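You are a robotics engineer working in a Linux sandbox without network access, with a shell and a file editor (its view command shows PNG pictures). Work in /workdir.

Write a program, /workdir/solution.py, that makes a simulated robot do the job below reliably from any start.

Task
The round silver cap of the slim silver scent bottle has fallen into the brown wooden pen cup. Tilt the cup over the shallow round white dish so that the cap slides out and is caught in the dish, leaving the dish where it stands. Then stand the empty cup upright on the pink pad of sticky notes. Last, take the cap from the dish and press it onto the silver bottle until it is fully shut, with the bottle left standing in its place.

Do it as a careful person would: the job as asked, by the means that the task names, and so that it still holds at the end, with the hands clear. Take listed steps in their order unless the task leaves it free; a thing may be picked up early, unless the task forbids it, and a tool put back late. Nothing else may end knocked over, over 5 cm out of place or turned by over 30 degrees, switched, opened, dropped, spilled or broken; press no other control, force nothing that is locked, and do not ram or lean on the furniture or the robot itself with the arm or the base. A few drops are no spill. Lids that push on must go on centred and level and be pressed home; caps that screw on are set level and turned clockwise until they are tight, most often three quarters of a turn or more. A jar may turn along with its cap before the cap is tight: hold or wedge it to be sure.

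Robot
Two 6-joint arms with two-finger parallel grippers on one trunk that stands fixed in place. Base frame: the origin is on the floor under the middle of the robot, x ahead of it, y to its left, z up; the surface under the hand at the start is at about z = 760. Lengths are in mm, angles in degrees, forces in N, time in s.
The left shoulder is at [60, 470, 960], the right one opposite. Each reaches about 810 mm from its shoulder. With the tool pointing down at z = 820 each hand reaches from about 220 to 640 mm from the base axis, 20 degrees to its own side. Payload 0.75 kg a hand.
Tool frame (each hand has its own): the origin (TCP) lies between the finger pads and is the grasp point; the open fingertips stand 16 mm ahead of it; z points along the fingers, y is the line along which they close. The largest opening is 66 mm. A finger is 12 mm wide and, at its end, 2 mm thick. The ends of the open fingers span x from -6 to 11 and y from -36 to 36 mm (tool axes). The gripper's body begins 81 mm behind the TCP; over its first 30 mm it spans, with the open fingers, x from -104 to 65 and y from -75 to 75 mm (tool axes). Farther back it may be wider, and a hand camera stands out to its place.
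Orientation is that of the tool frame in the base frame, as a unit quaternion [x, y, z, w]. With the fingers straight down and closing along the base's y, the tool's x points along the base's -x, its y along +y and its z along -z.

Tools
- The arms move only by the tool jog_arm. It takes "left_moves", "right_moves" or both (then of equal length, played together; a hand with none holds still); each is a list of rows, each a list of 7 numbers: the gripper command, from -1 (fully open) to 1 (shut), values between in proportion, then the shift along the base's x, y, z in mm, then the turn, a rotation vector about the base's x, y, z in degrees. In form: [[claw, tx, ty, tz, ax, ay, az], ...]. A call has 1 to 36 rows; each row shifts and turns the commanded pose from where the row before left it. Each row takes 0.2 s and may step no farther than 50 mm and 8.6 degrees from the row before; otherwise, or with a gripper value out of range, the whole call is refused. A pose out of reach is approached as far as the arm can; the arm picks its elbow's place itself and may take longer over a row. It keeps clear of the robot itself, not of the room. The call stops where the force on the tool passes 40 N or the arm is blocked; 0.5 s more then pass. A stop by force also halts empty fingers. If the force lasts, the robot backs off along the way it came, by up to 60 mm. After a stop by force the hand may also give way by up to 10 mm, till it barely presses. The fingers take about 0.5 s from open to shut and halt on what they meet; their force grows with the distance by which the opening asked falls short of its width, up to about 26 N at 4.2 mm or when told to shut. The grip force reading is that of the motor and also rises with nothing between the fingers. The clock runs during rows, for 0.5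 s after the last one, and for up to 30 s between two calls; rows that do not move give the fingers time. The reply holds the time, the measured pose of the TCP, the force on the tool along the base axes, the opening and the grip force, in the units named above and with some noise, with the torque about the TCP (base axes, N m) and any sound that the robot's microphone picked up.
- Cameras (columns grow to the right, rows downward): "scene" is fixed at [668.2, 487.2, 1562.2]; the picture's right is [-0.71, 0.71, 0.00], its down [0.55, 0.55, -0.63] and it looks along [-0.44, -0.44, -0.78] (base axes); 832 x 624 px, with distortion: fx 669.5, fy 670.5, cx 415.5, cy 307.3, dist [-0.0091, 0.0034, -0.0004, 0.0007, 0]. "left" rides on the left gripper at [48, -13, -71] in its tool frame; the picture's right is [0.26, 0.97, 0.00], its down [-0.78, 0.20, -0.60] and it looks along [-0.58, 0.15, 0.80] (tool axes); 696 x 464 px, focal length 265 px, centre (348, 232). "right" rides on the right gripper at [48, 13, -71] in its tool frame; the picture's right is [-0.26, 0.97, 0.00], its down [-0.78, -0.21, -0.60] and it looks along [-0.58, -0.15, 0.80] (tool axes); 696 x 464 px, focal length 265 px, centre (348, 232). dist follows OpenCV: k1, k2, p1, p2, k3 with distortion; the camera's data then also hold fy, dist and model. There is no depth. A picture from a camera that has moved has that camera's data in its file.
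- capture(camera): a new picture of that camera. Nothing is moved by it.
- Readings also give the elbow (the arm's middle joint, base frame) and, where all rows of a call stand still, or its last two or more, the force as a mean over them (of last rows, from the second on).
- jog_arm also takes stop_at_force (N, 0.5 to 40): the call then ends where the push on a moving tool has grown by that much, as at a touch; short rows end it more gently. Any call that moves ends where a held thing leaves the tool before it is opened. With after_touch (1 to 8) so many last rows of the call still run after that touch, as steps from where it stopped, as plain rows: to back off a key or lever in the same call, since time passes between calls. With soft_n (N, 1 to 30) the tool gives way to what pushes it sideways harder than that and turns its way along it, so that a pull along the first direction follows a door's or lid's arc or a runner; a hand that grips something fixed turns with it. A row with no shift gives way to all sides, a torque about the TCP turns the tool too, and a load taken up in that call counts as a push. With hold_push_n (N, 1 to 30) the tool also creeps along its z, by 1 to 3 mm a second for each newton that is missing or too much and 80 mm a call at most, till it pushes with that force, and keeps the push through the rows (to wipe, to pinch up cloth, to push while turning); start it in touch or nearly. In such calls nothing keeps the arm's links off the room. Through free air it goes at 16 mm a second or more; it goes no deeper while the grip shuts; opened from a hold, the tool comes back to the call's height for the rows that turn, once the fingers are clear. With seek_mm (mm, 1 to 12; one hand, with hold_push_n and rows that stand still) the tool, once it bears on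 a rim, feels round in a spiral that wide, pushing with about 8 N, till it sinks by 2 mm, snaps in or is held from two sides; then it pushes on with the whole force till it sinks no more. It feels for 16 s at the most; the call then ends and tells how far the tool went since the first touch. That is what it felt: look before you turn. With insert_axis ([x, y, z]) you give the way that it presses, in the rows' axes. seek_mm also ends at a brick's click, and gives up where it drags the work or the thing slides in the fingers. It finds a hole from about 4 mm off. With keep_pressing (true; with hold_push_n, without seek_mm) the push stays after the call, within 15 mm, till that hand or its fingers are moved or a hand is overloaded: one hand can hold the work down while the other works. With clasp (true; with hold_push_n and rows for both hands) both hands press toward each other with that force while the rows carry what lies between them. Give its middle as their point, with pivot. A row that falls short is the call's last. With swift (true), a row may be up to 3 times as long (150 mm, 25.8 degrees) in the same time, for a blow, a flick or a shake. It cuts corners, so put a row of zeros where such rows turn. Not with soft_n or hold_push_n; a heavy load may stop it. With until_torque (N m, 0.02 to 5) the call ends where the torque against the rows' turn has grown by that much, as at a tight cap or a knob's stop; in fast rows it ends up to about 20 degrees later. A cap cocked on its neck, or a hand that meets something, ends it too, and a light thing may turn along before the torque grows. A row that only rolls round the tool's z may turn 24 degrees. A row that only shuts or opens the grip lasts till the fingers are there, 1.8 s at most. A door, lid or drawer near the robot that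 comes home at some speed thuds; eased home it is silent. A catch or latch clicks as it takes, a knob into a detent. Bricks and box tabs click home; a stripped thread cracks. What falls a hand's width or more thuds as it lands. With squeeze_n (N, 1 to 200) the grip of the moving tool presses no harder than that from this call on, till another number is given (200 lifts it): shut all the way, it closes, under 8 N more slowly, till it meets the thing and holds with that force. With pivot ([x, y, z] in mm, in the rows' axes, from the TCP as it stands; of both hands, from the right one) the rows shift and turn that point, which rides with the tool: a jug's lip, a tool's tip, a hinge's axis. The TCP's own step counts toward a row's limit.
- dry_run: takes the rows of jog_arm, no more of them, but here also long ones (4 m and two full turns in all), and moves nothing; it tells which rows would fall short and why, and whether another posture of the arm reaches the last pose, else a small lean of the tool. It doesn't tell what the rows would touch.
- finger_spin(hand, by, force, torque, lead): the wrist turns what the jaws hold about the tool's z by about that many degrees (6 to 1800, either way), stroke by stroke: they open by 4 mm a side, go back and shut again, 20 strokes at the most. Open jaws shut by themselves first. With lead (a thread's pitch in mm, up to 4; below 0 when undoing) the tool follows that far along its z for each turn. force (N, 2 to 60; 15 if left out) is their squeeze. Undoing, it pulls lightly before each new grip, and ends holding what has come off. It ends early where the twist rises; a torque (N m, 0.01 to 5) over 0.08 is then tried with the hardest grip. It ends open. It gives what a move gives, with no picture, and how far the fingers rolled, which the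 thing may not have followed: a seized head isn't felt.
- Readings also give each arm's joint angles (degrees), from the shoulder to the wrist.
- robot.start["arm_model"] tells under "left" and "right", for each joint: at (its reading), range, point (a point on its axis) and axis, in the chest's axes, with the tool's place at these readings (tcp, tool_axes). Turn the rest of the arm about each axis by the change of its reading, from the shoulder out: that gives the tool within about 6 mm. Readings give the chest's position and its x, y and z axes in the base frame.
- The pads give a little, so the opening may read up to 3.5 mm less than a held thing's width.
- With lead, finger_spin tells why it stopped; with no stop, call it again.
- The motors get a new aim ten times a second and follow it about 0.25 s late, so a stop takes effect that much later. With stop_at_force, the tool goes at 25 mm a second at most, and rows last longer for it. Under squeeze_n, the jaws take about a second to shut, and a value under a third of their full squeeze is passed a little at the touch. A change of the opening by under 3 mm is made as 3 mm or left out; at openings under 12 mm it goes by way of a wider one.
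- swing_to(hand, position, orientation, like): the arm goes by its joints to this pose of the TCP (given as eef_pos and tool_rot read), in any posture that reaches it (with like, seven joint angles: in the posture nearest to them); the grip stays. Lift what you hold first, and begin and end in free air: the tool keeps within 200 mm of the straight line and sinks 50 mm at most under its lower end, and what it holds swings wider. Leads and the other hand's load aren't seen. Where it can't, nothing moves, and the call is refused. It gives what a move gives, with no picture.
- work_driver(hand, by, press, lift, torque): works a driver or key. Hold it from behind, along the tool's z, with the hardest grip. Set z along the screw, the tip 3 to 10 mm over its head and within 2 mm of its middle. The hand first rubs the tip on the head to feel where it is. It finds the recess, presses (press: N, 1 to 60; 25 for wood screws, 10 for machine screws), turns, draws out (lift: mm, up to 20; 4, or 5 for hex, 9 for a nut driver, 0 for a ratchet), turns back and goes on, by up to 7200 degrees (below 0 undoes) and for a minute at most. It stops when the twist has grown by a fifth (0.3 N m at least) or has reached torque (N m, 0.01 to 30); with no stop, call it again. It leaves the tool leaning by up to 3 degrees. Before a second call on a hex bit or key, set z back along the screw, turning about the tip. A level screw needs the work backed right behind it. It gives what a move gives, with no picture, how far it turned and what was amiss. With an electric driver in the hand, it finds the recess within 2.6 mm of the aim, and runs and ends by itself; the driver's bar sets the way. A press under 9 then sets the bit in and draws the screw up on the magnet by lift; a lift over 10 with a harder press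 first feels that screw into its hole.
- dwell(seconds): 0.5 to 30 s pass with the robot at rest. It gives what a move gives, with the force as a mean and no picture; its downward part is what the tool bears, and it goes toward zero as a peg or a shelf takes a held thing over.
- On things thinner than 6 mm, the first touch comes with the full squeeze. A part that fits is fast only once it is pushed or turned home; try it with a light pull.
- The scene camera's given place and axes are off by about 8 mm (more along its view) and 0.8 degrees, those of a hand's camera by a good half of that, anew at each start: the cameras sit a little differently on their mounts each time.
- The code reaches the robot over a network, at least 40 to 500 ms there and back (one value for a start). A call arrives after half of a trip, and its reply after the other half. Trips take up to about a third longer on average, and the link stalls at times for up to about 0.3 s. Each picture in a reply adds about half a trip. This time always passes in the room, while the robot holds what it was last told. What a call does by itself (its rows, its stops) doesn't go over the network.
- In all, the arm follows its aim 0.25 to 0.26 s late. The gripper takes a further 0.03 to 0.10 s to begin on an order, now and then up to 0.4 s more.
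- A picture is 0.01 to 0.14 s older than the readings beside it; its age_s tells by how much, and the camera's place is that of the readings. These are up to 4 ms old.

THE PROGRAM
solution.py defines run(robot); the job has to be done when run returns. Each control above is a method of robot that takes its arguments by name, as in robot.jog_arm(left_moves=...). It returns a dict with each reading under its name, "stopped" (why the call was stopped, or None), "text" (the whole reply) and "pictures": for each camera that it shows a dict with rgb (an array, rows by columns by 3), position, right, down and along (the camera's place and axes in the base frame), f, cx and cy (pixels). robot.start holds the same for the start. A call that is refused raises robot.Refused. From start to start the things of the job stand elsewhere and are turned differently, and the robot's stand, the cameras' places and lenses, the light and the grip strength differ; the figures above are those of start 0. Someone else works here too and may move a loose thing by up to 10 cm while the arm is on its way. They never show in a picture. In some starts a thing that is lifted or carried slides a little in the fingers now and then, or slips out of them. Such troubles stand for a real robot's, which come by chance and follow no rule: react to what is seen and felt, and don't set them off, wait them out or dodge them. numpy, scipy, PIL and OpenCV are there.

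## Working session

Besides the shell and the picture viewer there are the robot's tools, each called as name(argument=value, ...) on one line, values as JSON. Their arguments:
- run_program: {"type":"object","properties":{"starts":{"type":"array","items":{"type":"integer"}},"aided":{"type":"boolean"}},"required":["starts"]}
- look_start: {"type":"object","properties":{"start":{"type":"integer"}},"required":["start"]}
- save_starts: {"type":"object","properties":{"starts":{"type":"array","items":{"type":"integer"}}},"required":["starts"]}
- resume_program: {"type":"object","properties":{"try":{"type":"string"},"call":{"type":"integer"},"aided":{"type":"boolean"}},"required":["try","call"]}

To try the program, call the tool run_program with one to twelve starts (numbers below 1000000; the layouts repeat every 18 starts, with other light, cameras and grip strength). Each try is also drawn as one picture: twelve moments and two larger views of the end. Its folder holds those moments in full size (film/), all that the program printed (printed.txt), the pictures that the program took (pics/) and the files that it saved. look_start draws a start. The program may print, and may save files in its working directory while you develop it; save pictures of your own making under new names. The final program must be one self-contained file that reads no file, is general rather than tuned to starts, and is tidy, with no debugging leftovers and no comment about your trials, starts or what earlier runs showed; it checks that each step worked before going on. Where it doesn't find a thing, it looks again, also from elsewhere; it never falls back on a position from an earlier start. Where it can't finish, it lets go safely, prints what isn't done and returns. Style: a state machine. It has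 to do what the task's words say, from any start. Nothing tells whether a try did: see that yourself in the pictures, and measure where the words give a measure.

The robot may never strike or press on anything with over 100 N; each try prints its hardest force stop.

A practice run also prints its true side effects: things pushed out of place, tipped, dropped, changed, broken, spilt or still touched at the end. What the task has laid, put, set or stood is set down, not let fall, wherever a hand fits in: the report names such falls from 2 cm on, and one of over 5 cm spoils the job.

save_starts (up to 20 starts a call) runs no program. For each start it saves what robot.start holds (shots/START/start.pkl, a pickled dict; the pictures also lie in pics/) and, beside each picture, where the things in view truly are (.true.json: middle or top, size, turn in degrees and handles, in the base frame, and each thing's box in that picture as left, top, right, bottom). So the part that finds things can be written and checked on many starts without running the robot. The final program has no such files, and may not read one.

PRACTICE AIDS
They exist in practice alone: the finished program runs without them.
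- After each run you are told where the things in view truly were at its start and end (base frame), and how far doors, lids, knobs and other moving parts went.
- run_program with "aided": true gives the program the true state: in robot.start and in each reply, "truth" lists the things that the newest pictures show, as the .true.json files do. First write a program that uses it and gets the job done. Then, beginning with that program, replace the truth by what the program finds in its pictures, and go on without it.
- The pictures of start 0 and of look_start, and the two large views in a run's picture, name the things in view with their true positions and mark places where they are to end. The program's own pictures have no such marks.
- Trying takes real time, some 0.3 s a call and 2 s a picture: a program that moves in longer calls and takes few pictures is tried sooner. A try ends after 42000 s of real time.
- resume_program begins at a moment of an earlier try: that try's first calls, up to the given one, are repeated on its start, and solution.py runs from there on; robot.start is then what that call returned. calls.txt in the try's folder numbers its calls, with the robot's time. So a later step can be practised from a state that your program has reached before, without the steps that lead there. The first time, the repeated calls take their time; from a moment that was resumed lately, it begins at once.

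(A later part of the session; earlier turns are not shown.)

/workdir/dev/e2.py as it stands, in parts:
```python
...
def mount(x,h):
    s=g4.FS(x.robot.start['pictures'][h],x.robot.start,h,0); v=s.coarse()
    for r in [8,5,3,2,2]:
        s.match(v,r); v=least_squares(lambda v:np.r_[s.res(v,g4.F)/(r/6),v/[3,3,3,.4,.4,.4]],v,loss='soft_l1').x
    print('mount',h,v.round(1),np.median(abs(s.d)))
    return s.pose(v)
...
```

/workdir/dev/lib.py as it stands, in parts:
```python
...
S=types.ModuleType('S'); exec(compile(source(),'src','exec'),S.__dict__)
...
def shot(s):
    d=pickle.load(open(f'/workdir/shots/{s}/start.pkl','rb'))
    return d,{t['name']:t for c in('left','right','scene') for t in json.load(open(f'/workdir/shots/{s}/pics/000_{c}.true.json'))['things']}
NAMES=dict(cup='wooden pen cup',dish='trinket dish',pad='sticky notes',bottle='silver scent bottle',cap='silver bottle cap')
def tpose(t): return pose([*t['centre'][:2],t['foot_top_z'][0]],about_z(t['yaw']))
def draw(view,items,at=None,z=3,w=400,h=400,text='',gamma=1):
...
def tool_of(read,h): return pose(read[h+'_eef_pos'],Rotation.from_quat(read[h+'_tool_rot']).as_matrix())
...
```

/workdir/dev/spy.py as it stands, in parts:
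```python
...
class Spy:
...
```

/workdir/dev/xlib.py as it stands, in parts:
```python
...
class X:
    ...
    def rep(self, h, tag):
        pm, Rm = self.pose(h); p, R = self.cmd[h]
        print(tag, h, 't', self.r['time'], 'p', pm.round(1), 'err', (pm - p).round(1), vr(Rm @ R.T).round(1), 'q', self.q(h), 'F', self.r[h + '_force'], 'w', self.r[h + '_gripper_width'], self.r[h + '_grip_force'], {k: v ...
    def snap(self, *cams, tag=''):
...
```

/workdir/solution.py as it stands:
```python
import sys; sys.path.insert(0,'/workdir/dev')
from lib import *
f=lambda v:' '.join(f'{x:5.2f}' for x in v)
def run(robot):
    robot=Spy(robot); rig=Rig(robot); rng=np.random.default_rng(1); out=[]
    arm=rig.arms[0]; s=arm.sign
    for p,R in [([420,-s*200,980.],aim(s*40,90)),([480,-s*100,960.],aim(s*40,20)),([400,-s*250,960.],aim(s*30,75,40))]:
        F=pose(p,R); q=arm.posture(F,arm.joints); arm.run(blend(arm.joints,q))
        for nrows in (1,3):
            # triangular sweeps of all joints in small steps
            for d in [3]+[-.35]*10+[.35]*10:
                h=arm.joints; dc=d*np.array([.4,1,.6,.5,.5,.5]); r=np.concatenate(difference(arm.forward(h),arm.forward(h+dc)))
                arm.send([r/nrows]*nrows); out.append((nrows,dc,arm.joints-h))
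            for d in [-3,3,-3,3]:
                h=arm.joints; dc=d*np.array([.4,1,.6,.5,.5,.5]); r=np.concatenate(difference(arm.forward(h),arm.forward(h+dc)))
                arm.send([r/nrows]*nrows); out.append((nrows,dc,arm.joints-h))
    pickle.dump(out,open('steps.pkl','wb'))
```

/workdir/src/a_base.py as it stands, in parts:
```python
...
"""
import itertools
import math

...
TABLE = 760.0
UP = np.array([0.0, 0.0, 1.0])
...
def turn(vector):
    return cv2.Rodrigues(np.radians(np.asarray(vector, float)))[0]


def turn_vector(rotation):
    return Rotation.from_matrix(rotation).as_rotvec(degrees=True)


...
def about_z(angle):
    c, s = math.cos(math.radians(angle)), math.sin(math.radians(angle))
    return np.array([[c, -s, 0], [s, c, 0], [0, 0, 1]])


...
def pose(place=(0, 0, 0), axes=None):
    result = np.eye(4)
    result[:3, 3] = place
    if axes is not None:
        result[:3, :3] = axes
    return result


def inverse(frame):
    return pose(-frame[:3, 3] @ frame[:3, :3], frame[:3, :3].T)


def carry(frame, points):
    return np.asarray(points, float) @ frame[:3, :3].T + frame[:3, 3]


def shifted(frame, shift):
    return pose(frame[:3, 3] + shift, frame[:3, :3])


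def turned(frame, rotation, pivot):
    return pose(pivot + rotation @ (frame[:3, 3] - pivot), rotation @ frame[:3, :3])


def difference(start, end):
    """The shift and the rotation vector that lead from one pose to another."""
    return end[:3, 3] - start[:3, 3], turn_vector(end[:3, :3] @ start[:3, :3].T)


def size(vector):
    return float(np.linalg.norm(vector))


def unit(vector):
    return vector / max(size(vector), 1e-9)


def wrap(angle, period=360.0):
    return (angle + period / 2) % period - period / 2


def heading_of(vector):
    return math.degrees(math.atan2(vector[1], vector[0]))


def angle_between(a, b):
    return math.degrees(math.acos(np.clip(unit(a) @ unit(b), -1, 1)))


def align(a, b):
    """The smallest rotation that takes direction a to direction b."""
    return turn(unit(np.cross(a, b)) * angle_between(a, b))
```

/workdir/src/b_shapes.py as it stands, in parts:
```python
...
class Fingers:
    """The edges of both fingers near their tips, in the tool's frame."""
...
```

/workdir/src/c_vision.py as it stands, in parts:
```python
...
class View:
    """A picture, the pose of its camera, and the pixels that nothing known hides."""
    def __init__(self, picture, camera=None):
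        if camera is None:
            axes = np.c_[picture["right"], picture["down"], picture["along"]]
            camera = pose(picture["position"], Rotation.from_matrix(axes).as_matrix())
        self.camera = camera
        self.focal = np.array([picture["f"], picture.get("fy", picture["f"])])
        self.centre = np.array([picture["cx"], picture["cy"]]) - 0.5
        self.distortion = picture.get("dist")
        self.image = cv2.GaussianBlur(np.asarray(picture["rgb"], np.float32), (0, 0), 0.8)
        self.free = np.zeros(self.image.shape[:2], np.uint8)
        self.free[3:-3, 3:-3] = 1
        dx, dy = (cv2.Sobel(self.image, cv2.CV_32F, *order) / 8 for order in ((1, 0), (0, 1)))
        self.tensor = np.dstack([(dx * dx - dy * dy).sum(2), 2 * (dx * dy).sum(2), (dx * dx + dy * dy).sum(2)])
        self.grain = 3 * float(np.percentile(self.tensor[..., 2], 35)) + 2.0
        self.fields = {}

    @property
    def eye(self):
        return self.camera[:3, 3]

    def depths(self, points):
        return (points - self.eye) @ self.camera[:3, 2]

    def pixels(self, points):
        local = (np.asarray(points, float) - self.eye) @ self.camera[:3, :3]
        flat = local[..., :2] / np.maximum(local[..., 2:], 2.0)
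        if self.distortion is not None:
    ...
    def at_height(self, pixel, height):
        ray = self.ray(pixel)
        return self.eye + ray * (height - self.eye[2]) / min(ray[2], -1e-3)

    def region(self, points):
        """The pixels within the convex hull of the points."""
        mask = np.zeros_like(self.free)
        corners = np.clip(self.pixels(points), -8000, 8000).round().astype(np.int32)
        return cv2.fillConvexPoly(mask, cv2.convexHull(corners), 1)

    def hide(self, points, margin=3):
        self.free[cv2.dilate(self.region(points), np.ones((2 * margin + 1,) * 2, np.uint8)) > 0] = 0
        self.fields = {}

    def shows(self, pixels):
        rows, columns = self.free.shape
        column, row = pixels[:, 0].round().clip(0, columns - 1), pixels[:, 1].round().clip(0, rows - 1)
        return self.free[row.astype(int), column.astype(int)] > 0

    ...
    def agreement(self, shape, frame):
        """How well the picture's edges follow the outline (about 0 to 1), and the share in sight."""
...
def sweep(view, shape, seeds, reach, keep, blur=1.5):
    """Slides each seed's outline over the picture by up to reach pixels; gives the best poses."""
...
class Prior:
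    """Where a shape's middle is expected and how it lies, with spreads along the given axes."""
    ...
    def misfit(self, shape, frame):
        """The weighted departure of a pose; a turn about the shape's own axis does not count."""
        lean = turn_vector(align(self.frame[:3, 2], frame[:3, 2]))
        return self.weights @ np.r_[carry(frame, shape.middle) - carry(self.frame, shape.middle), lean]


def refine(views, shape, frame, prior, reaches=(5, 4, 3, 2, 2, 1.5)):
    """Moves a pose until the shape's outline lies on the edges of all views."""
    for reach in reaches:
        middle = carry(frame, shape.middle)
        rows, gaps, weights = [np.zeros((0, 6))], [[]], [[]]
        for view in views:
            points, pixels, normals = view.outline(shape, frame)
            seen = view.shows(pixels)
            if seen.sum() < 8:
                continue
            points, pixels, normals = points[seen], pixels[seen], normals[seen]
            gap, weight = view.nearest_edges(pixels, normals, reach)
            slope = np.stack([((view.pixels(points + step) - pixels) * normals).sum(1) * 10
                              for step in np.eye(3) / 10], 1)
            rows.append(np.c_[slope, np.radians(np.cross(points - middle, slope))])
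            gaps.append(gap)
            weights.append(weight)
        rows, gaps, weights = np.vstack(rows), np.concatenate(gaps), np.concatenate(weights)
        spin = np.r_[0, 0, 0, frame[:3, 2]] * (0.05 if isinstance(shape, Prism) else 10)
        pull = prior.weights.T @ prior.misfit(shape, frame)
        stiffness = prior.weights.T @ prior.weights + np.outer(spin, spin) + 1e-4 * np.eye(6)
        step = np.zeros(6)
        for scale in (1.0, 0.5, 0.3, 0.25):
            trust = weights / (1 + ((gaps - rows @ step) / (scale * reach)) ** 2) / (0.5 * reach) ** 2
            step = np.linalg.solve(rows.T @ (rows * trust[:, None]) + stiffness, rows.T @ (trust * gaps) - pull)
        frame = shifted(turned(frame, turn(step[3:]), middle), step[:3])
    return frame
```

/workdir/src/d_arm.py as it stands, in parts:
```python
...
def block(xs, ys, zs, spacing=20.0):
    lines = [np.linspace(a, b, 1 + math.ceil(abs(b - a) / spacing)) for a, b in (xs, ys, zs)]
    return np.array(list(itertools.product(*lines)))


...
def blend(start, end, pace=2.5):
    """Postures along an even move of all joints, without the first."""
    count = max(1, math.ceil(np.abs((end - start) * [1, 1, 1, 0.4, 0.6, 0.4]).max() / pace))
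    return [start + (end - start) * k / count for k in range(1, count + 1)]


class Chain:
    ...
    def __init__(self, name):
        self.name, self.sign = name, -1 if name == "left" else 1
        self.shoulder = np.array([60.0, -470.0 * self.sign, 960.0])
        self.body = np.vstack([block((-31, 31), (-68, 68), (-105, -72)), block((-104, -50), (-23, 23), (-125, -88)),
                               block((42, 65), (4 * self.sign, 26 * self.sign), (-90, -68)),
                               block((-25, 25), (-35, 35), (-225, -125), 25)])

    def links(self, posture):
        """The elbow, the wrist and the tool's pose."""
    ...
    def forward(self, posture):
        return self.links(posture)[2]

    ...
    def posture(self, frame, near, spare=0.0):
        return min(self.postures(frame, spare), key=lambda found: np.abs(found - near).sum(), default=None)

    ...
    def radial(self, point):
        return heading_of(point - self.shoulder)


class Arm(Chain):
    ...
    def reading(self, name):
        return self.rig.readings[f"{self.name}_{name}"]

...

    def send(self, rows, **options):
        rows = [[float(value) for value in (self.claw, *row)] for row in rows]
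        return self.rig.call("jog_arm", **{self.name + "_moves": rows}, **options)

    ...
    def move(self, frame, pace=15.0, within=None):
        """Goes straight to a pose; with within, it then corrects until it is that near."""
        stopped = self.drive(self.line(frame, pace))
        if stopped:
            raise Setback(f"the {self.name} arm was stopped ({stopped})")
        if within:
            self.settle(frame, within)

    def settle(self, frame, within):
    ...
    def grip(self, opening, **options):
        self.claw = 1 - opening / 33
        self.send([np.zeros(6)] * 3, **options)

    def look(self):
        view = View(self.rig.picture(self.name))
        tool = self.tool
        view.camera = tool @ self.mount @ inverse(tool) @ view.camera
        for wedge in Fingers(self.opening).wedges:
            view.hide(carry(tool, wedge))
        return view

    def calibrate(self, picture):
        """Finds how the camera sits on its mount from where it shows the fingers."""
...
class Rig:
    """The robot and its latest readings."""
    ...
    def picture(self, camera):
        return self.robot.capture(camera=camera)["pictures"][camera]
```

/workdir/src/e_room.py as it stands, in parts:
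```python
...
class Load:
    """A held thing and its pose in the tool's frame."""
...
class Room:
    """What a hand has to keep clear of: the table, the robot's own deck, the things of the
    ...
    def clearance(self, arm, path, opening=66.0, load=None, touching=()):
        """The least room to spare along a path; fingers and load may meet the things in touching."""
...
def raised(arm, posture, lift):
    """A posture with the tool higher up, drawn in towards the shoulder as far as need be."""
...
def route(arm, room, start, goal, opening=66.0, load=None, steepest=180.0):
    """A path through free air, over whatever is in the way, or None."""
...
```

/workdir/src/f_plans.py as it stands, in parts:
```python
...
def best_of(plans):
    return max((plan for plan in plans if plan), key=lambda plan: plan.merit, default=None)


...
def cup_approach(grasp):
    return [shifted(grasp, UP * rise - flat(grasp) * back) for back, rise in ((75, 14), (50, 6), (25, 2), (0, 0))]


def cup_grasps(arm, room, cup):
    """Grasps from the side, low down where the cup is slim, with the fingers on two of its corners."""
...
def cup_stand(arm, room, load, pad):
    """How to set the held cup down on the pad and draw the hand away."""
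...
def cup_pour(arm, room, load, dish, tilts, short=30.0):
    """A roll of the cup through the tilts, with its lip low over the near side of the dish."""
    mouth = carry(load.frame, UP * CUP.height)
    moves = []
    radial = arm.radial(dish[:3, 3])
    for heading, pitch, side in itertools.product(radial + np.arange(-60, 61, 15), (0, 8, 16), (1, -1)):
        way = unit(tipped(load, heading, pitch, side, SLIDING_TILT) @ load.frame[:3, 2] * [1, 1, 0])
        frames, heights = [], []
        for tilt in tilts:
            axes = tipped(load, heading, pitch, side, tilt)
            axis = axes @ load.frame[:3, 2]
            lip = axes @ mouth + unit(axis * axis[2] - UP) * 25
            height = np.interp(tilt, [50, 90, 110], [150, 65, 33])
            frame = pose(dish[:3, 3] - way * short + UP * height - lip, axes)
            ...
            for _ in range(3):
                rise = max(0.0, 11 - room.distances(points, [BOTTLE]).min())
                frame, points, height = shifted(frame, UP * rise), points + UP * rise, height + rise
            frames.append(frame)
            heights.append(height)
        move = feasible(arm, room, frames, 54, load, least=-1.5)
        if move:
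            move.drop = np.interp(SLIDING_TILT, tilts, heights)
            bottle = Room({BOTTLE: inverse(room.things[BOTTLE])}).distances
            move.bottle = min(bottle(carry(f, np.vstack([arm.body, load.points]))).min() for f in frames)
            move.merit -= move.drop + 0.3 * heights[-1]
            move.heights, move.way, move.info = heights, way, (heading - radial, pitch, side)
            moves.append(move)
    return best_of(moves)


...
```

View /workdir/tmp/m.png

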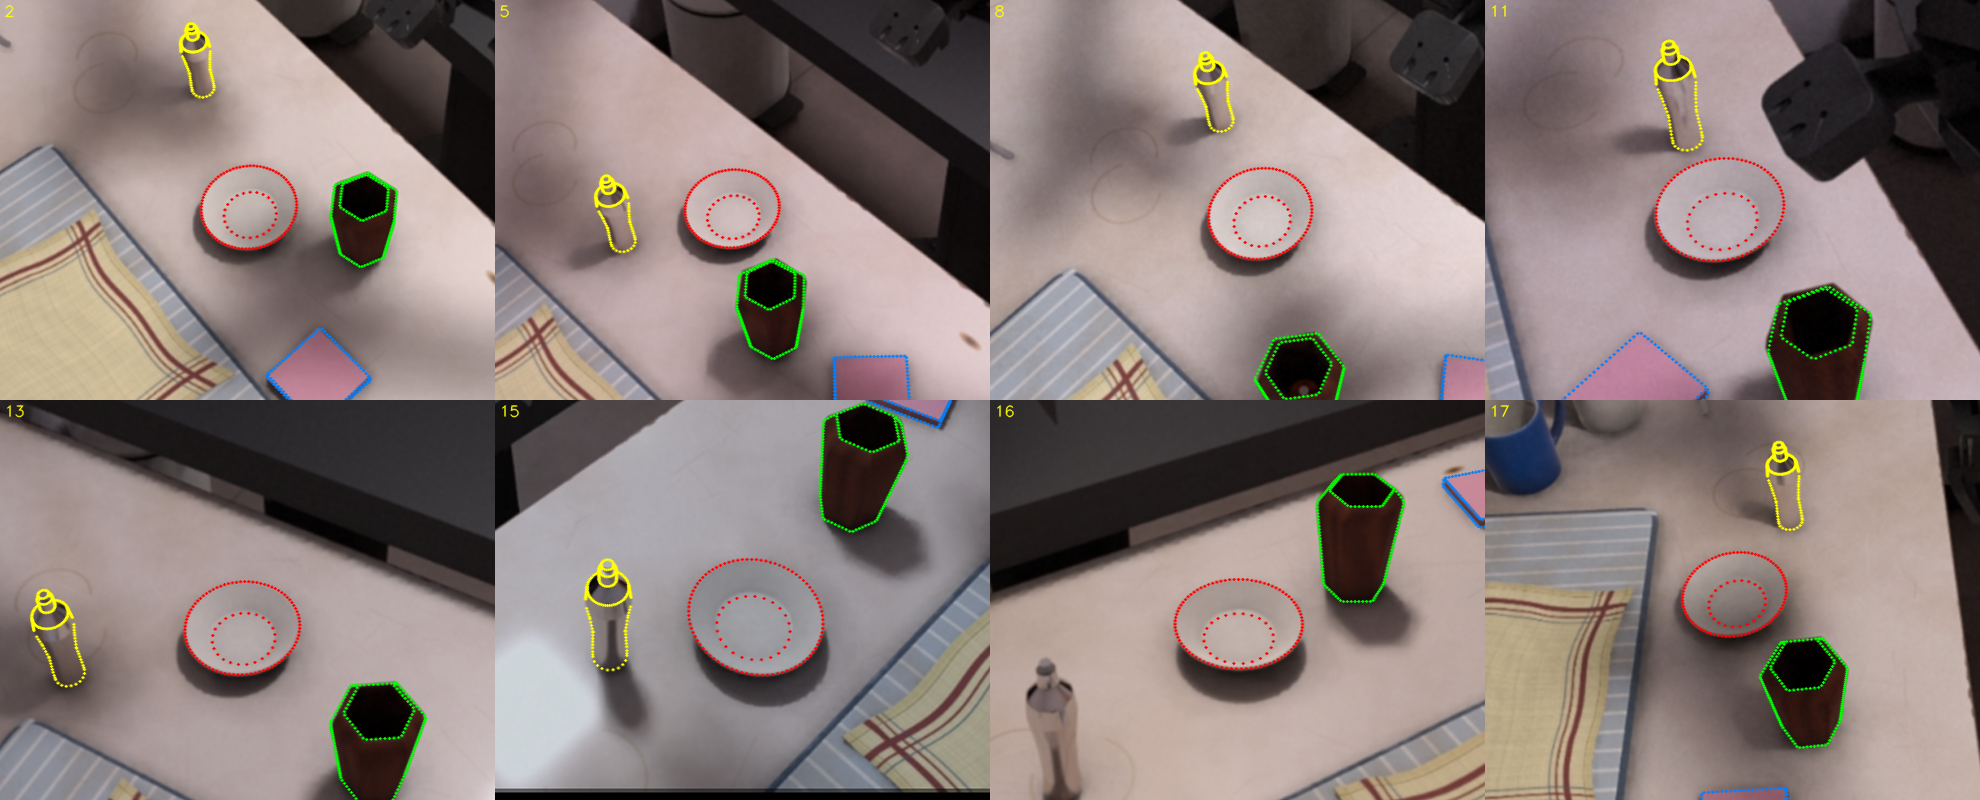

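```bash
cd /workdir && cat > src/g_find.py <<'E'
# ---------------------------------------------------------------- finding things

class Sighting:
    """A pose fitted to a picture, how well it fits, and how much of the outline was in sight."""

    def __init__(self, view, shape, frame):
        self.frame = frame
        self.fit, self.share = view.agreement(shape, frame)
        self.merit = self.fit * math.sqrt(self.share)


def standing(frame):
    """The same place and turn, upright on the table."""
    axes = align(frame[:3, 2], UP) @ frame[:3, :3]
    return pose((*frame[:2, 3], TABLE), axes)


def colour_fits(view, shape, frame):
    """Whether the thing has its own colour, judged against the table round about."""
    inner = view.region(carry(frame, shape.middle + (shape.hull - shape.middle) * 0.75)) * view.free
    if not inner.any():
        return False
    red, green, blue = (np.median(view.image[inner > 0], 0) + 2) / view.white
    if shape is CUP:
        return red > 1.3 * green and green < 0.55
    if shape is PAD:
        return red > 1.14 * green and blue > 1.05 * green and green > 0.2
    return 0.88 < red / green < 1.2 and 0.88 < blue / green < 1.05 and green > (0.55 if shape is DISH else 0.3)


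def turns_of(shape, step=15):
    return [about_z(angle) for angle in range(0, 360 // shape.sides, step)] if isinstance(shape, Prism) else [np.eye(3)]


def search(view, shape, near=None, within=140.0, foot=TABLE, turns=None):
    """Sightings of a thing anywhere on the near part of the table, or round a place; best first."""
    spacing = 56 if view.distortion else 36
    rows, columns = view.free.shape
    seeds = []
    for pixel in itertools.product(range(spacing // 2, columns, spacing), range(spacing // 2, rows, spacing)):
        place = view.at_height(np.array(pixel), foot + shape.middle[2])
        margin = spacing * size(place - view.eye) / view.focal[0]
        if on_work_area(place, margin) and (near is None or size(place[:2] - near[:2]) < within + margin):
            seeds += [pose(place - axes @ shape.middle, axes) for axes in turns or turns_of(shape)]
    found = []
    for seed in sweep(view, shape, seeds, spacing // 2 + 3, 200, 1.0):
        middle = carry(seed, shape.middle)
        seed = shifted(seed, view.at_height(view.pixels(middle), foot + shape.middle[2]) - middle)
        known = any(size(seed[:2, 3] - sighting.frame[:2, 3]) < 12 for sighting in found)
        if not known and on_work_area(seed[:3, 3]) and colour_fits(view, shape, seed):
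            prior = Prior(seed, [12, 12, 3], 0.7) if view.distortion else Prior(seed, [15, 15, 8], 2.5)
            found.append(Sighting(view, shape, refine([view], shape, seed, prior, (4, 3, 2, 1.5))))
            if len(found) == 12:
                break
    return sorted(found, key=lambda sighting: -sighting.merit)


def on_work_area(place, margin=0.0):
    return 215 - margin < place[0] < 740 + margin and -400 - margin < place[1] < 700 + margin


def track(view, shape, guess, place, tilt, keep=4):
    """The best sighting near a guess that may be off by about place mm and tilt degrees."""
    middle = carry(guess, shape.middle)
    distance = size(middle - view.eye)
    reach = int(np.clip(2 * place * view.focal[0] / distance, 6, 90))
    depths = np.linspace(-1.5 * place, 1.5 * place, 1 + 2 * int(1.5 * place / (0.03 * distance) + 0.5))
    seeds = [shifted(guess, unit(middle - view.eye) * (depth - depths.mean())) for depth in depths]
    if tilt > 4:
        leans = [view.camera[:3, :3] @ lean for lean in 1.2 * tilt * np.vstack([np.eye(3), -np.eye(3)])]
        seeds += [turned(seed, turn(lean), middle) for seed in seeds for lean in leans]
    prior = Prior(guess, place, tilt)
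    sightings = [Sighting(view, shape, refine([view], shape, seed, prior))
                 for seed in [guess, *sweep(view, shape, seeds, reach, keep)]]
    return max(sightings, key=lambda sighting: sighting.merit - 0.01 * size(prior.misfit(shape, sighting.frame)) ** 2)


E
python3 - <<'E'
s=open('/workdir/src/c_vision.py').read()
s=s.replace('''        self.fields = {}

    @property
    def eye''','''        self.fields = {}

    @functools.cached_property
    def white(self):
        """The colour of the table, which fills most of the strip in front of the robot."""
        strip = block((280, 520), (-250, 450), (TABLE, TABLE))
        pixels = self.pixels(strip[self.depths(strip) > 40])
        columns, rows = pixels[self.shows(pixels)].round().astype(int).T
        return np.median(self.image[rows, columns] if len(rows) > 20 else self.image.reshape(-1, 3), 0) + 2

    @property
    def eye''')
open('/workdir/src/c_vision.py','w').write(s)
s=open('/workdir/src/a_base.py').read()
s=s.replace('import itertools\n','import functools\nimport itertools\n')
open('/workdir/src/a_base.py','w').write(s)
E
cat > dev/t9.py <<'E'
from lib import *
SH=dict(cup=CUP,dish=DISH,pad=PAD,bottle=BOTTLE)
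for s in range(20):
    st,tr=shot(s); t=time.time(); out=''
    for cam in sys.argv[1:]:
      v=View(st['pictures'][cam])
      if cam!='scene':
        for w in Fingers(66).wedges: v.hide(carry(tool_of(st,cam),w))
      for k,sh in SH.items():
        res=search(v,sh); T=tpose(tr[NAMES[k]]); good=[r for r in res if size(r.frame[:2,3]-T[:2,3])<35]; bad=[r for r in res if size(r.frame[:2,3]-T[:2,3])>=35]
        out+=f' | {k} '+(f'{good[0].merit:.2f}' if good else '----')+'/'+(f'{bad[0].merit:.2f}' if bad else '----')
        if good and k in('cup','pad'): out+=f' {wrap(heading_of(good[0].frame[:3,0])-tr[NAMES[k]]["yaw"],360/sh.sides):3.0f}'
    print(f'{s:2d}',out,round(time.time()-t,1))
E
cd dev; python3 t9.py scene; python3 t9.py left right
```

```text
 0  | cup 1.03/0.36  -2 | dish 1.23/0.53 | pad 1.04/----  -1 | bottle 0.82/0.38 | cup 0.76/----  -2 | dish 1.05/0.23 | pad 0.36/0.43  -1 | bottle 0.82/0.35 5.2
 1  | cup 1.15/0.44  -1 | dish 0.75/0.50 | pad 1.08/----  -2 | bottle ----/0.35 | cup 0.81/----   0 | dish 0.99/0.79 | pad ----/---- | bottle 0.66/0.34 5.2
 2  | cup 1.30/----  -0 | dish ----/0.52 | pad 1.11/----   0 | bottle 0.60/0.44 | cup ----/---- | dish 0.85/0.39 | pad ----/---- | bottle 0.46/0.32 5.6
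 3  | cup 1.23/----   1 | dish 0.62/0.48 | pad 0.82/----   1 | bottle ----/0.35 | cup 0.91/----   2 | dish ----/0.38 | pad 0.73/----   3 | bottle 0.41/0.38 5.3
 4  | cup 1.21/----   0 | dish 0.94/0.54 | pad 1.15/----   0 | bottle ----/0.40 | cup ----/---- | dish 1.19/0.40 | pad 1.25/----   0 | bottle 0.63/0.47 4.7
 5  | cup 1.21/----  -1 | dish 0.65/0.41 | pad 0.97/----  -0 | bottle ----/0.38 | cup 0.77/0.27  -3 | dish 1.17/0.37 | pad 1.10/0.50  -3 | bottle ----/0.37 4.5
 6  | cup 1.24/0.40   0 | dish 0.92/0.48 | pad 0.79/----  -3 | bottle 0.61/0.44 | cup 1.25/----  -6 | dish 1.13/0.35 | pad ----/---- | bottle 0.69/0.32 4.8
 7  | cup 1.26/0.32  -0 | dish 1.20/0.49 | pad 1.01/0.34  -0 | bottle 0.32/0.41 | cup ----/---- | dish ----/0.30 | pad ----/---- | bottle ----/0.39 3.3
 8  | cup 1.18/----  -3 | dish 0.95/0.33 | pad 1.11/0.36  -3 | bottle 0.47/0.31 | cup ----/---- | dish 0.98/0.33 | pad 0.73/0.39   5 | bottle 0.39/0.34 5.0
 9  | cup 1.32/0.19  -3 | dish 0.78/0.45 | pad 1.11/----  -3 | bottle ----/0.38 | cup 1.15/----  -1 | dish 1.17/0.37 | pad 1.05/0.38  -1 | bottle 0.40/0.35 5.0
10  | cup 1.28/0.27   1 | dish 0.82/0.37 | pad 1.14/0.39   1 | bottle 0.81/0.30 | cup ----/---- | dish ----/0.32 | pad ----/---- | bottle ----/0.32 3.3
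11  | cup 1.06/----   1 | dish 0.82/0.35 | pad 0.62/----   0 | bottle ----/0.35 | cup 1.30/----   2 | dish 1.10/0.39 | pad ----/---- | bottle 0.56/0.40 4.5
12  | cup 1.26/0.25  -1 | dish 0.75/0.53 | pad 1.03/----  -1 | bottle 0.63/0.38 | cup 0.69/----  25 | dish 0.97/0.81 | pad ----/---- | bottle 0.59/0.34 4.8
13  | cup 1.02/----   1 | dish 0.85/0.59 | pad 1.07/----   0 | bottle ----/0.32 | cup 0.84/0.48  -1 | dish 1.04/0.51 | pad 0.48/0.35 -21 | bottle 0.40/0.36 4.9
14  | cup 1.16/0.27   2 | dish 1.12/0.51 | pad 1.22/----   2 | bottle ----/0.25 | cup 0.49/0.49  12 | dish 0.73/0.33 | pad ----/---- | bottle 0.64/0.36 4.7
15  | cup 1.11/----  -2 | dish 1.15/0.58 | pad 1.14/----  -2 | bottle ----/0.48 | cup 0.92/----  -0 | dish 0.80/0.33 | pad ----/---- | bottle 0.70/0.37 4.9
16  | cup ----/---- | dish ----/0.48 | pad ----/---- | bottle ----/0.38 | cup 0.80/----  -0 | dish 1.04/0.49 | pad ----/---- | bottle 0.75/0.31 4.5
17  | cup 1.25/----   4 | dish 0.63/0.43 | pad 0.84/0.70   1 | bottle ----/0.34 | cup 0.97/0.28   2 | dish 0.79/0.54 | pad ----/---- | bottle 0.64/0.35 4.8
18  | cup 0.97/----  -1 | dish 1.14/0.53 | pad 1.08/----  -1 | bottle ----/0.38 | cup ----/---- | dish 0.97/0.60 | pad 1.14/0.50  -1 | bottle 0.62/0.36 4.5
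19  | cup 1.12/----  -3 | dish 1.16/0.66 | pad 1.08/----  -2 | bottle ----/0.33 | cup ----/---- | dish ----/0.32 | pad ----/---- | bottle ----/0.31 3.1Traceback (most recent call last):
  File "/workdir/dev/t9.py", line 10, in <module>
    res=search(v,sh); T=tpose(tr[NAMES[k]]); good=[r for r in res if size(r.frame[:2,3]-T[:2,3])<35]; bad=[r for r in res if size(r.frame[:2,3]-T[:2,3])>=35]
  File "src", line 918, in search
ValueError: The truth value of an array with more than one element is ambiguous. Use a.any() or a.all()
```

```bash
cd /workdir && wc -l src/* && sed -i 's/spacing = 56 if view.distortion else 36/spacing = 56 if view.fixed else 36/; s/0.7) if view.distortion else/0.7) if view.fixed else/' src/g_find.py && python3 - <<'E'
s=open('/workdir/src/c_vision.py').read()
s=s.replace('''        self.distortion = picture.get("dist")
''','''        self.distortion = picture.get("dist")
        self.fixed = self.distortion is not None
''')
open('/workdir/src/c_vision.py','w').write(s)
E
cd dev; python3 t9.py scene
```

```text
  102 src/a_base.py
  147 src/b_shapes.py
  192 src/c_vision.py
  234 src/d_arm.py
   93 src/e_room.py
  113 src/f_plans.py
   77 src/g_find.py
  958 total
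 0  | cup 1.11/----   0 | dish 0.98/0.32 | pad 0.92/----  -1 | bottle 0.77/0.36 2.5
 1  | cup 0.99/0.26  -6 | dish 0.86/0.45 | pad 0.84/----   1 | bottle 0.74/0.42 2.5
 2  | cup 1.20/----   2 | dish 0.99/0.33 | pad 1.04/----  -0 | bottle 0.76/0.37 2.4
 3  | cup 1.12/0.35  -1 | dish 1.02/0.36 | pad 0.69/----   4 | bottle 0.61/0.37 3.0
 4  | cup 1.07/----  -5 | dish 0.93/0.34 | pad 0.68/----   5 | bottle 0.57/0.34 2.4
 5  | cup 1.09/0.34   5 | dish 0.98/0.38 | pad 1.14/----  -1 | bottle 0.61/0.35 2.2
 6  | cup 1.26/----  -1 | dish 0.95/0.32 | pad 0.69/----  -6 | bottle 0.71/0.36 2.1
 7  | cup 1.26/0.26  -0 | dish 0.88/0.34 | pad 0.99/----  -0 | bottle 0.75/0.41 2.2
 8  | cup 1.07/----  -5 | dish 0.89/0.31 | pad 0.69/----  -7 | bottle 0.75/0.37 2.4
 9  | cup 1.21/----  -0 | dish 0.97/0.41 | pad 1.18/----   0 | bottle 0.64/0.34 2.4
10  | cup 1.09/0.32   7 | dish 0.80/0.40 | pad 0.75/----  -6 | bottle 0.70/0.36 2.1
11  | cup 0.89/----   9 | dish 0.90/0.33 | pad 1.00/0.29   2 | bottle 0.75/0.34 2.1
12  | cup 1.25/0.30  -2 | dish 0.99/0.30 | pad 0.73/----   5 | bottle 0.89/0.37 2.4
13  | cup 1.16/----   0 | dish 0.84/0.59 | pad 0.73/0.31   6 | bottle 0.62/0.37 2.5
14  | cup 1.14/----   0 | dish 0.93/0.24 | pad 0.96/0.38   1 | bottle 0.70/0.40 2.4
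15  | cup 1.25/0.23   0 | dish 0.96/0.45 | pad 1.15/----  -0 | bottle 0.79/0.41 2.4
16  | cup 1.19/----  -3 | dish 0.95/0.58 | pad 1.04/----  -1 | bottle 0.89/0.37 2.1
17  | cup 1.19/0.30  -1 | dish 0.85/0.36 | pad 1.17/----  -0 | bottle 0.41/0.35 2.2
18  | cup 1.15/0.34   1 | dish 0.96/0.37 | pad 1.03/----  -0 | bottle 0.77/0.39 2.5
19  | cup 1.01/0.39   6 | dish 0.95/0.37 | pad 1.14/----  -0 | bottle 0.64/0.52 1.9
```

```bash
cd /workdir && python3 - <<'E'
s=open('src/c_vision.py').read()
old=s[s.index("        spin = np.r_[0, 0, 0, frame[:3, 2]]"):s.index("        step = np.zeros(6)")]
new='''        spin = np.r_[0, 0, 0, frame[:3, 2]]
        springs = prior.weights @ (np.eye(6) - np.outer(spin, spin))
        pull = springs.T @ prior.misfit(shape, frame)
        stiffness = springs.T @ springs + np.outer(spin, spin) * (0.03 if isinstance(shape, Prism) else 100)
'''
s=s.replace(old,new)
open('src/c_vision.py','w').write(s)
E
cat > src/h_table.py <<'E'
# ---------------------------------------------------------------- what stands where

GOOD_FIT = {CUP: 0.6, DISH: 0.62, PAD: 0.5, BOTTLE: 0.5, CAP: 0.5}
NAMES = {CUP: "cup", DISH: "dish", PAD: "pad", BOTTLE: "bottle", CAP: "cap"}


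class Layout:
    """The places of the things. The scene camera sees them all with much the same error,
    which is learnt whenever a hand camera measures one of them from close by."""

    def __init__(self, rig):
        self.rig = rig
        self.places = {}
        self.error = np.zeros(3)

    def __getitem__(self, shape):
        return self.places[shape]

    def room(self, without=()):
        return Room({shape: frame for shape, frame in self.places.items() if shape not in without})

    def measured(self, shape, frame):
        """Takes in a close measurement of a thing that has not moved."""
        shift = (frame[:3, 3] - self.places[shape][:3, 3]) * [1, 1, 0]
        self.error += shift
        self.places = {each: shifted(place, shift) for each, place in self.places.items()}

    def scene(self, held=None):
        """A picture of the scene camera with the arms, and the hull of what they hold, masked out."""
        view = View(self.rig.picture("scene"))
        view.camera = shifted(view.camera, self.error)
        for arm in self.rig.arms:
            for part in arm.parts():
                view.hide(part, 8)
        if held is not None:
            view.hide(held, 8)
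        return view

    def find(self, view, shape, near=None):
        """Looks for a thing and notes its place. Gives whether it was found beyond doubt."""
        foot = TABLE
        sightings = search(view, shape, near, foot=foot)
        if not sightings or sightings[0].merit < GOOD_FIT[shape]:
            return False
        self.places[shape] = standing(sightings[0].frame)
        return True

    def recheck(self, view, shapes):
        """Follows things that were moved. Gives those that were, or that are gone."""
        moved = []
        for shape in shapes:
            before = self.places[shape]
            if view.agreement(shape, before)[1] < 0.5:
                continue
            seen = track(view, shape, before, 5, 0.7, keep=2)
            if seen.fit > GOOD_FIT[shape] - 0.1 and size(seen.frame[:2, 3] - before[:2, 3]) < 14:
                continue
            if self.find(view, shape, before[:3, 3]) and size(self.places[shape][:2, 3] - before[:2, 3]) > 10:
                moved.append(shape)
        return moved


E
python3 - <<'E'
s=open('/workdir/src/d_arm.py').read()
s=s.replace('''        self.body = np.vstack([block((-31, 31), (-68, 68), (-105, -72)), block((-104, -50), (-23, 23), (-125, -88)),
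                               block((42, 65), (4 * self.sign, 26 * self.sign), (-90, -68)),
                               block((-25, 25), (-35, 35), (-225, -125), 25)])
''','''        self.blocks = [block((-31, 31), (-68, 68), (-105, -72)), block((-104, -50), (-23, 23), (-125, -88), 12),
                       block((42, 65), (4 * self.sign, 26 * self.sign), (-90, -68)),
                       block((-25, 25), (-35, 35), (-225, -125), 25)]
        self.body = np.vstack(self.blocks)
''')
s=s.replace('''    def send(self, rows''','''    def parts(self):
        """Sets of points whose hulls cover the arm."""
        elbow, wrist, tool = self.links(self.joints)
        cube = block(*[(-40, 40)] * 3, 80)
        limbs = [np.vstack([cube + a, cube + b]) for a, b in ((self.shoulder, elbow), (elbow, wrist))]
        return limbs + [carry(tool, points) for points in (*self.blocks, *Fingers(self.opening).wedges)]

    def send(self, rows''')
open('/workdir/src/d_arm.py','w').write(s)
s=open('/workdir/src/f_plans.py').read()
s=s.replace("(0, 8, 16), (1, -1)","(0, 8, 16, 22), (1, -1)")
s=s.replace('''            bottle = Room({BOTTLE: inverse(room.things[BOTTLE])}).distances
            move.bottle = min(bottle(carry(f, np.vstack([arm.body, load.points]))).min() for f in frames)
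''','')
open('/workdir/src/f_plans.py','w').write(s)
E
cat > dev/e8.py <<'E'
import sys; sys.path.insert(0,'/workdir/dev')
from lib import *
PARK=np.array([0,-35,120,0,80,0.])
TILTS=[50,70,90,100,110,116,122,128,134]
def travel(arm,room,goal,opening=66,load=None,steepest=180):
    path=route(arm,room,arm.joints,goal,opening,load,steepest); assert path,'no route'; arm.run(path)
def tell(robot,*ks):
    return ' '.join(f"{k} {robot.truth[NAMES_[k]]['centre']} t{robot.truth[NAMES_[k]].get('tilt')}" for k in ks if NAMES_[k] in robot.truth)
NAMES_=dict(cup='wooden pen cup',dish='trinket dish',pad='sticky notes',bottle='silver scent bottle',cap='silver bottle cap')
def run(robot):
    so=sys.stdout; sys.stdout=open('dbg.txt','w',buffering=1)
    try: go(Spy(robot))
    finally: sys.stdout=so
def go(robot):
    rig=Rig(robot); lay=Layout(rig)
    for arm in rig.arms: print('mount',round(arm.calibrate(robot.start['pictures'][arm.name]),2),arm.mount[:3,3]); arm.run(blend(arm.joints,PARK,4))
    v=lay.scene()
    for sh in(CUP,DISH,PAD,BOTTLE):
        if not lay.find(v,sh): print('NOT FOUND',S.NAMES[sh]); lay.places[sh]=tpose(robot.truth[NAMES_[S.NAMES[sh]]])
    for attempt in range(3):
        rest=lay.room([CUP]); plans=[]
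        for arm in rig.arms:
            g=best_of(cup_grasps(arm,lay.room(),lay[CUP]))
            if g:
                load=Load(CUP,inverse(g.end)@lay[CUP]); p=cup_pour(arm,rest,load,lay[DISH],TILTS); d=cup_stand(arm,rest,load,lay[PAD])
                if p and d: g.merit+=p.merit+d.merit; plans.append(g)
        g=best_of(plans); arm=g.arm; rel=inverse(g.end)@lay[CUP]
        travel(arm,lay.room(),g.path[0]); robot.tag='standoff'
        mv=lay.recheck(lay.scene(),[CUP,DISH,PAD,BOTTLE]); print('moved',[S.NAMES[m] for m in mv])
        if not mv: break
    seen=lay[CUP]; heading=heading_of(g.end[:3,2]); pitch=-math.degrees(math.asin(g.end[2,2]))
    for k,sig in zip((1,2,3,3),(12,4,3,2)):
        robot.tag='appr'; s=track(arm.look(),CUP,seen,sig,2.5); seen=s.frame
        up=align(UP,seen[:3,2]); grasp=pose(seen[:3,3],up@lay[CUP][:3,:3])@inverse(rel)
        print('cup',round(s.fit,2),round(s.share,2),seen[:3,3],turn_vector(up),'yaw',round(wrap(heading_of(seen[:3,0])-heading_of(lay[CUP][:3,0]),60)),tell(robot,'cup'))
        arm.move(cup_approach(grasp)[k],8,within=2)
    lay.measured(CUP,seen); print('scene error',lay.error)
    arm.grip(0); print('grip',arm.opening,arm.reading('grip_force'))
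    arm.move(shifted(arm.tool,UP*20),8); robot.tag='held'
    s=track(arm.look(),CUP,arm.tool@rel,4,5); load=Load(CUP,inverse(arm.tool)@s.frame); print('held',round(s.fit,2),difference(rel,load.frame),arm.opening,tell(robot,'cup'))
    rest=lay.room([CUP]); p=cup_pour(arm,rest,load,lay[DISH],TILTS); print('pour',p.info,np.round(p.heights),heading_of(p.way),p.path[-1])
    travel(arm,rest,p.path[0],54,load,70)
    mv=lay.recheck(lay.scene(carry(arm.tool,load.points)),[DISH,PAD,BOTTLE]); print('moved',[S.NAMES[m] for m in mv],'dish',lay[DISH][:3,3],tell(robot,'dish'))
    if mv: p=cup_pour(arm,rest,load,lay[DISH],TILTS); travel(arm,lay.room([CUP]),p.path[0],54,load,70)
    for t,q in zip(TILTS[1:],p.path[1:]):
        arm.run(blend(arm.joints,q,2 if t<105 else 1))
        if t==100: arm.settle(arm.forward(q),3)
        if t>=100:
            robot.tag=f'tau{t}'; rig.picture('scene'); c=arm.tool@load.frame
            print(t,'err',difference(arm.forward(q),arm.tool)[0],'pred',carry(c,CUP.middle),round(angle_between(c[:3,2],UP)),tell(robot,'cup','cap'),arm.opening)
            if t in(100,122,134): arm.look()
    arm.move(shifted(arm.tool,UP*20),8)
    back=[raised(arm,q,20) for q in p.path[-3::-2]]
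    arm.run([x for a,b in zip([arm.joints]+back,back) for x in blend(a,b)])
    robot.tag='held2'; s=track(arm.look(),CUP,arm.tool@load.frame,4,5); l2=Load(CUP,inverse(arm.tool)@s.frame); print('held',round(s.fit,2),difference(load.frame,l2.frame),arm.opening); load=l2
    d=cup_stand(arm,rest,load,lay[PAD]); travel(arm,rest,d.path[0],54,load)
    robot.tag='overpad'; mv=lay.recheck(lay.scene(carry(arm.tool,load.points)),[DISH,PAD,BOTTLE]); print('moved',[S.NAMES[m] for m in mv],tell(robot,'cap','dish','pad','cup'))
    if mv: d=cup_stand(arm,lay.room([CUP]),load,lay[PAD]); travel(arm,lay.room([CUP]),d.path[0],54,load)
    seen=lay[PAD]; rel=inverse(seen)@d.end
    for rise,sig in((18,8),(8,5),(0,3)):
        robot.tag='pad'; v=arm.look(); v.hide(carry(arm.tool,load.points),4); s=track(v,PAD,seen,sig,2)
        print('pad',round(s.fit,2),round(s.share,2),s.frame[:3,3],turn_vector(align(UP,s.frame[:3,2])),'foot',(arm.tool@load.frame)[:3,3],tell(robot,'cup'),robot.truth[NAMES_['cup']]['foot_top_z'])
        if s.fit>.5 and s.share>.15: seen=s.frame
        arm.move(shifted(pose(seen[:3,3],align(UP,seen[:3,2])@lay[PAD][:3,:3])@rel,UP*rise),5,within=2 if rise else None)
    robot.tag='down'; arm.look(); print('down',tell(robot,'cup'),robot.truth[NAMES_['cup']]['foot_top_z'])
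    arm.grip(66); arm.move(cup_approach(arm.tool)[0],8); robot.tag='stood'; arm.look(); print('stood',tell(robot,'cup','pad','cap'))
    lay.places[CUP]=shifted(lay[PAD],UP*10); room=lay.room()
    D=lay[DISH][:3,3]
    for a in rig.arms:
        if a is not arm: travel(arm,room,PARK)
    robot.tag='clear'; rig.picture('scene')
    arm=min(rig.arms,key=lambda a:size(a.shoulder-D))
    for dh,pt,dist in((0,75,130),(0,75,60),(50,75,60),(-50,75,60),(0,60,60)):
        ax=aim(arm.radial(D)+dh,pt); F=pose(D+UP*20-ax[:,2]*dist+ax[:,0]*(dist*.6-10),ax); q=arm.posture(F,arm.joints)
        if q is None or room.clearance(arm,[q])<0: print('skip',dh,pt); continue
        travel(arm,room,q); robot.tag=f'cap {dh} {pt} {dist}'; arm.look()
    print('end',tell(robot,'cap','dish'),'call',robot.calls); travel(arm,room,PARK)
E
sed -i "s/^NAMES=dict/S_NAMES=S.NAMES if hasattr(S,'NAMES') else None\nNAMES=dict/" dev/lib.py; cp dev/e8.py solution.py
```

```text
(no output)
```

run_program(starts=[0,3], aided=true)

```text
start 0: the program ran to its end; ended at 130 s after 74 calls; force stops 0; side effects: chrome scent/cap tipped; picture: runs/012_start0/film.png
truly, at the start (base frame, mm): wooden pen cup middle [451.0, 201.0, 812.0], turned -167.0 degrees; trinket dish middle [405.0, 81.0, 772.0], turned 174.0 degrees; sticky notes middle [421.0, 358.0, 765.0], turned 78.0 degrees; silver scent bottle middle [357.0, -24.0, 819.0], turned -131.0 degrees; silver bottle cap middle [451.0, 201.0, 787.0], turned -167.0 degrees; mug middle [595.0, -280.0, 807.0], turned -80.0 degrees; mug middle [665.0, -180.0, 807.0], turned -125.0 degrees; creased handkerchief middle [668.0, 147.0, 777.0], its own corners [[526.0, 285.0, 778.0], [528.0, 26.0, 780.0], [793.0, 20.0, 777.0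], [791.0, 279.0, 781.0]], 100% lying open; teaspoon middle [490.0, -320.0, 767.0], turned -78.0 degrees; table ironing board middle [665.0, 150.0, 768.0], turned -90.0 degrees
truly, at the end (base frame, mm): wooden pen cup middle [423.0, 358.0, 822.0], turned 178.0 degrees; trinket dish middle [405.0, 81.0, 772.0], turned 174.0 degrees; sticky notes middle [421.0, 358.0, 765.0], turned 78.0 degrees; silver scent bottle middle [357.0, -24.0, 819.0], turned -131.0 degrees; lid middle [670.0, -460.0, 970.0], turned -90.0 degrees; teaspoon middle [490.0, -320.0, 767.0], turned -78.0 degrees; spray bottle trigger middle [664.0, -574.0, 985.0], turned to -0.0 degrees (shut 0.0, open 20.0); sponge middle [540.0, -610.0, 776.0]
truly, parts that move: dial turns from 0 (shut) to 355 (open) degrees: 0 at the start, 0 to 0 on the way, 0 at the end; spray bottle trigger turns from 0 (shut) to 20 (open) degrees: -0 at the start, -0 to -0 on the way, -0 at the end

start 3: the program ran to its end; ended at 123 s after 75 calls; force stops 0; side effects: none; picture: runs/012_start3/film.png
truly, at the start (base frame, mm): wooden pen cup middle [423.0, 146.0, 812.0], turned -28.0 degrees; trinket dish middle [466.0, -8.0, 772.0], turned 115.0 degrees; sticky notes middle [443.0, 295.0, 765.0], turned -96.0 degrees; silver scent bottle middle [471.0, -178.0, 819.0], turned -50.0 degrees; silver bottle cap middle [423.0, 146.0, 787.0], turned -29.0 degrees
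truly, at the end (base frame, mm): wooden pen cup middle [450.0, 296.0, 822.0], turned -26.0 degrees; trinket dish middle [466.0, -8.0, 772.0], turned 115.0 degrees; sticky notes middle [443.0, 295.0, 765.0], turned -96.0 degrees; silver scent bottle middle [471.0, -178.0, 819.0], turned -50.0 degrees; teaspoon middle [590.0, -420.0, 767.0], turned -78.0 degrees; power bank middle [615.0, 475.0, 771.0], turned 108.0 degrees
truly, parts that move: dial turns from 0 (shut) to 355 (open) degrees: 0 at the start, 0 to 0 on the way, 0 at the end
```

```bash
cd /workdir && cat runs/012_*/dbg.txt | sed 's/array//g; s/np.float64//g; s/\.0\b//g; s/  */ /g'
```

```text
mount 1.24 [-2.36 3.56 -3.12]
mount 1.35 [5.19 1.91 4.08]
moved []
cup 1.23 1 [458.42 209.81 755.6 ] [ 1.3 -0.63 0. ] yaw 1 cup [451, 201, 812] t0
cup 1.21 1 [458.46 209.29 755.7 ] [ 1.08 -0.6 0. ] yaw -1 cup [451, 201, 812] t0
cup 1.1 1 [458.4 208.67 756.35] [ 1.26 -0.61 0. ] yaw 1 cup [451, 201, 812] t0
cup 1.14 0.78 [458.63 208.71 756.76] [ 1.97 -0.12 0. ] yaw 1 cup [451, 201, 812] t0
scene error [7.41 7.79 0. ]
grip 54.9 26.1
held 1.2 (([-0.81, -0.62, -1.18]), ([-0.8 , -0.46, -0.7 ])) 54.9 cup [449, 198, 831] t0
pour ((-59.99999999999999), 16, -1) [150. 108. 65. 49. 43. 45. 50. 51. 58.] 41.67904043088765 [32.64 41.14 97.83 94.71 71.93 27.44]
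moved [] dish [412.22 90.3 760. ] dish [405, 81, 772] t0
100 err [-0.25 0.07 -1.39] pred [345.66 52.63 841.29] 100 cup [344, 55, 835] t100 cap [321, 44, 827] t107 53.5
110 err [ 0.58 -0.53 0.94] pred [354.5 50.44 845.32] 110 cup [353, 53, 838] t109 cap [321, 44, 827] t107 53.5
116 err [ 0.79 0.09 -2.08] pred [360.53 50.27 848.09] 116 cup [358, 53, 840] t115 cap [391, 113, 788] t119 53.5
122 err [-0.2 -0.26 -1.25] pred [366.25 49.33 857.8 ] 122 cup [363, 53, 849] t121 cap [391, 113, 788] t119 53.5
128 err [0.04 0.23 1.55] pred [374.99 49.33 864.56] 128 cup [371, 53, 856] t126 cap [391, 113, 788] t119 53.5
134 err [ 1.48 -0.49 2.23] pred [379.94 52.91 874.83] 134 cup [375, 55, 865] t132 cap [391, 113, 788] t119 53.5
held 1.1 (([-6.6 , -0.34, -2.93]), ([ 1.13, -0.7 , 0.36])) 53.5
moved [] cap [391, 113, 788] t119 dish [405, 81, 772] t0 pad [421, 358, 765] t0 cup [417, 360, 868] t3
pad 1.21 0.34 [431.4 366.54 757.97] [ 1.6 -0.99 0. ] foot [424.82 365.42 807.86] cup [417, 360, 868] t3 [813, 922]
pad 1.19 0.38 [430.67 366.04 757.25] [ 1.43 -0.94 0. ] foot [429.53 366.27 785.27] cup [421, 358, 846] t1 [793, 899]
pad 1.09 0.5 [430.35 365.77 757.32] [ 1.36 -1. 0. ] foot [430.71 365.02 775.27] cup [422, 356, 836] t1 [783, 889]
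down cup [423, 358, 829] t0 [776, 882]
stood cup [423, 358, 822] t0 pad [421, 358, 765] t0 cap [391, 113, 788] t119
end cap [391, 113, 788] t119 dish [405, 81, 772] t0 call 73
mount 1.29 [-2.13 -0.52 1.49]
mount 1.41 [ 3.92 5.51 -3.87]
moved []
cup 1.23 1 [426.31 149.64 752.52] [-0.05 1.53 0. ] yaw 0 cup [423, 146, 812] t0
cup 1.2 1 [427.16 149.15 753.51] [-0.18 1.23 0. ] yaw 0 cup [423, 146, 812] t0
cup 1.09 1 [426.82 148.69 754.33] [0.22 1.19 0. ] yaw 2 cup [423, 146, 812] t0
cup 1.27 0.71 [426.67 148.56 754.95] [0.12 1.93 0. ] yaw 1 cup [423, 146, 812] t0
scene error [ 3.78 -1.68 0. ]
grip 55.2 20.7
held 1.3 (([ 0.25, -0.23, -1.71]), ([-0.62, -0.49, -0.81])) 55.2 cup [423, 149, 829] t0
pour ((-30), 22, -1) [150. 108. 65. 49. 41. 41. 46. 53. 59.] 83.34071100300814 [ 43.09 49.74 79.08 121.5 42.88 28.01]
moved [] dish [469.29 -5.16 760. ] dish [466, -8, 772] t0
100 err [ 0.9 0.76 -1.65] pred [438.24 -72.05 841.1 ] 100 cup [436, -67, 838] t98 cap [420, -88, 829] t105 54.5
110 err [0.33 0.24 0.5 ] pred [446.95 -70.69 843.31] 110 cup [444, -66, 840] t107 cap [420, -88, 829] t105 54.5
116 err [-0.19 -1.04 1.31] pred [453.14 -69.99 847.9 ] 116 cup [450, -65, 844] t114 cap [420, -88, 829] t105 54.5
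122 err [ 0.4 0.56 -2. ] pred [462.55 -65.41 852.93] 122 cup [459, -61, 849] t120 cap [420, -88, 829] t105 54.5
128 err [ 1.39 -1.85 -2.61] pred [464.72 -62.65 862.23] 128 cup [461, -59, 857] t126 cap [420, -88, 829] t105 54.5
134 err [-0.01 0.68 -2.84] pred [463.73 -54.55 870.76] 134 cup [459, -51, 865] t132 cap [420, -88, 829] t105 54.5
held 1.27 (([-5.97, 0.24, -2.36]), ([ 1.06, -2.09, 0.4 ])) 54.3
moved [] cap [420, -88, 829] t105 dish [466, -8, 772] t0 pad [443, 295, 765] t0 cup [439, 296, 864] t5
pad 0.78 0.27 [453.58 298.62 749.88] [ 0.48 -0.18 0. ] foot [444.74 299.37 800.89] cup [439, 296, 863] t5 [807, 919]
pad 1.09 0.26 [453.74 299.94 749.03] [ 0.58 -0.2 0. ] foot [453.71 299.14 777.19] cup [448, 296, 840] t5 [784, 896]
pad 1.07 0.31 [451.92 299.83 751.67] [-0.39 -0.03 0. ] foot [455.17 299. 767.19] cup [449, 295, 830] t5 [774, 886]
down cup [447, 298, 824] t4 [769, 880]
stood cup [450, 296, 822] t0 pad [443, 295, 765] t0 cap [420, -88, 829] t105
end cap [420, -88, 829] t105 dish [466, -8, 772] t0 call 74
```

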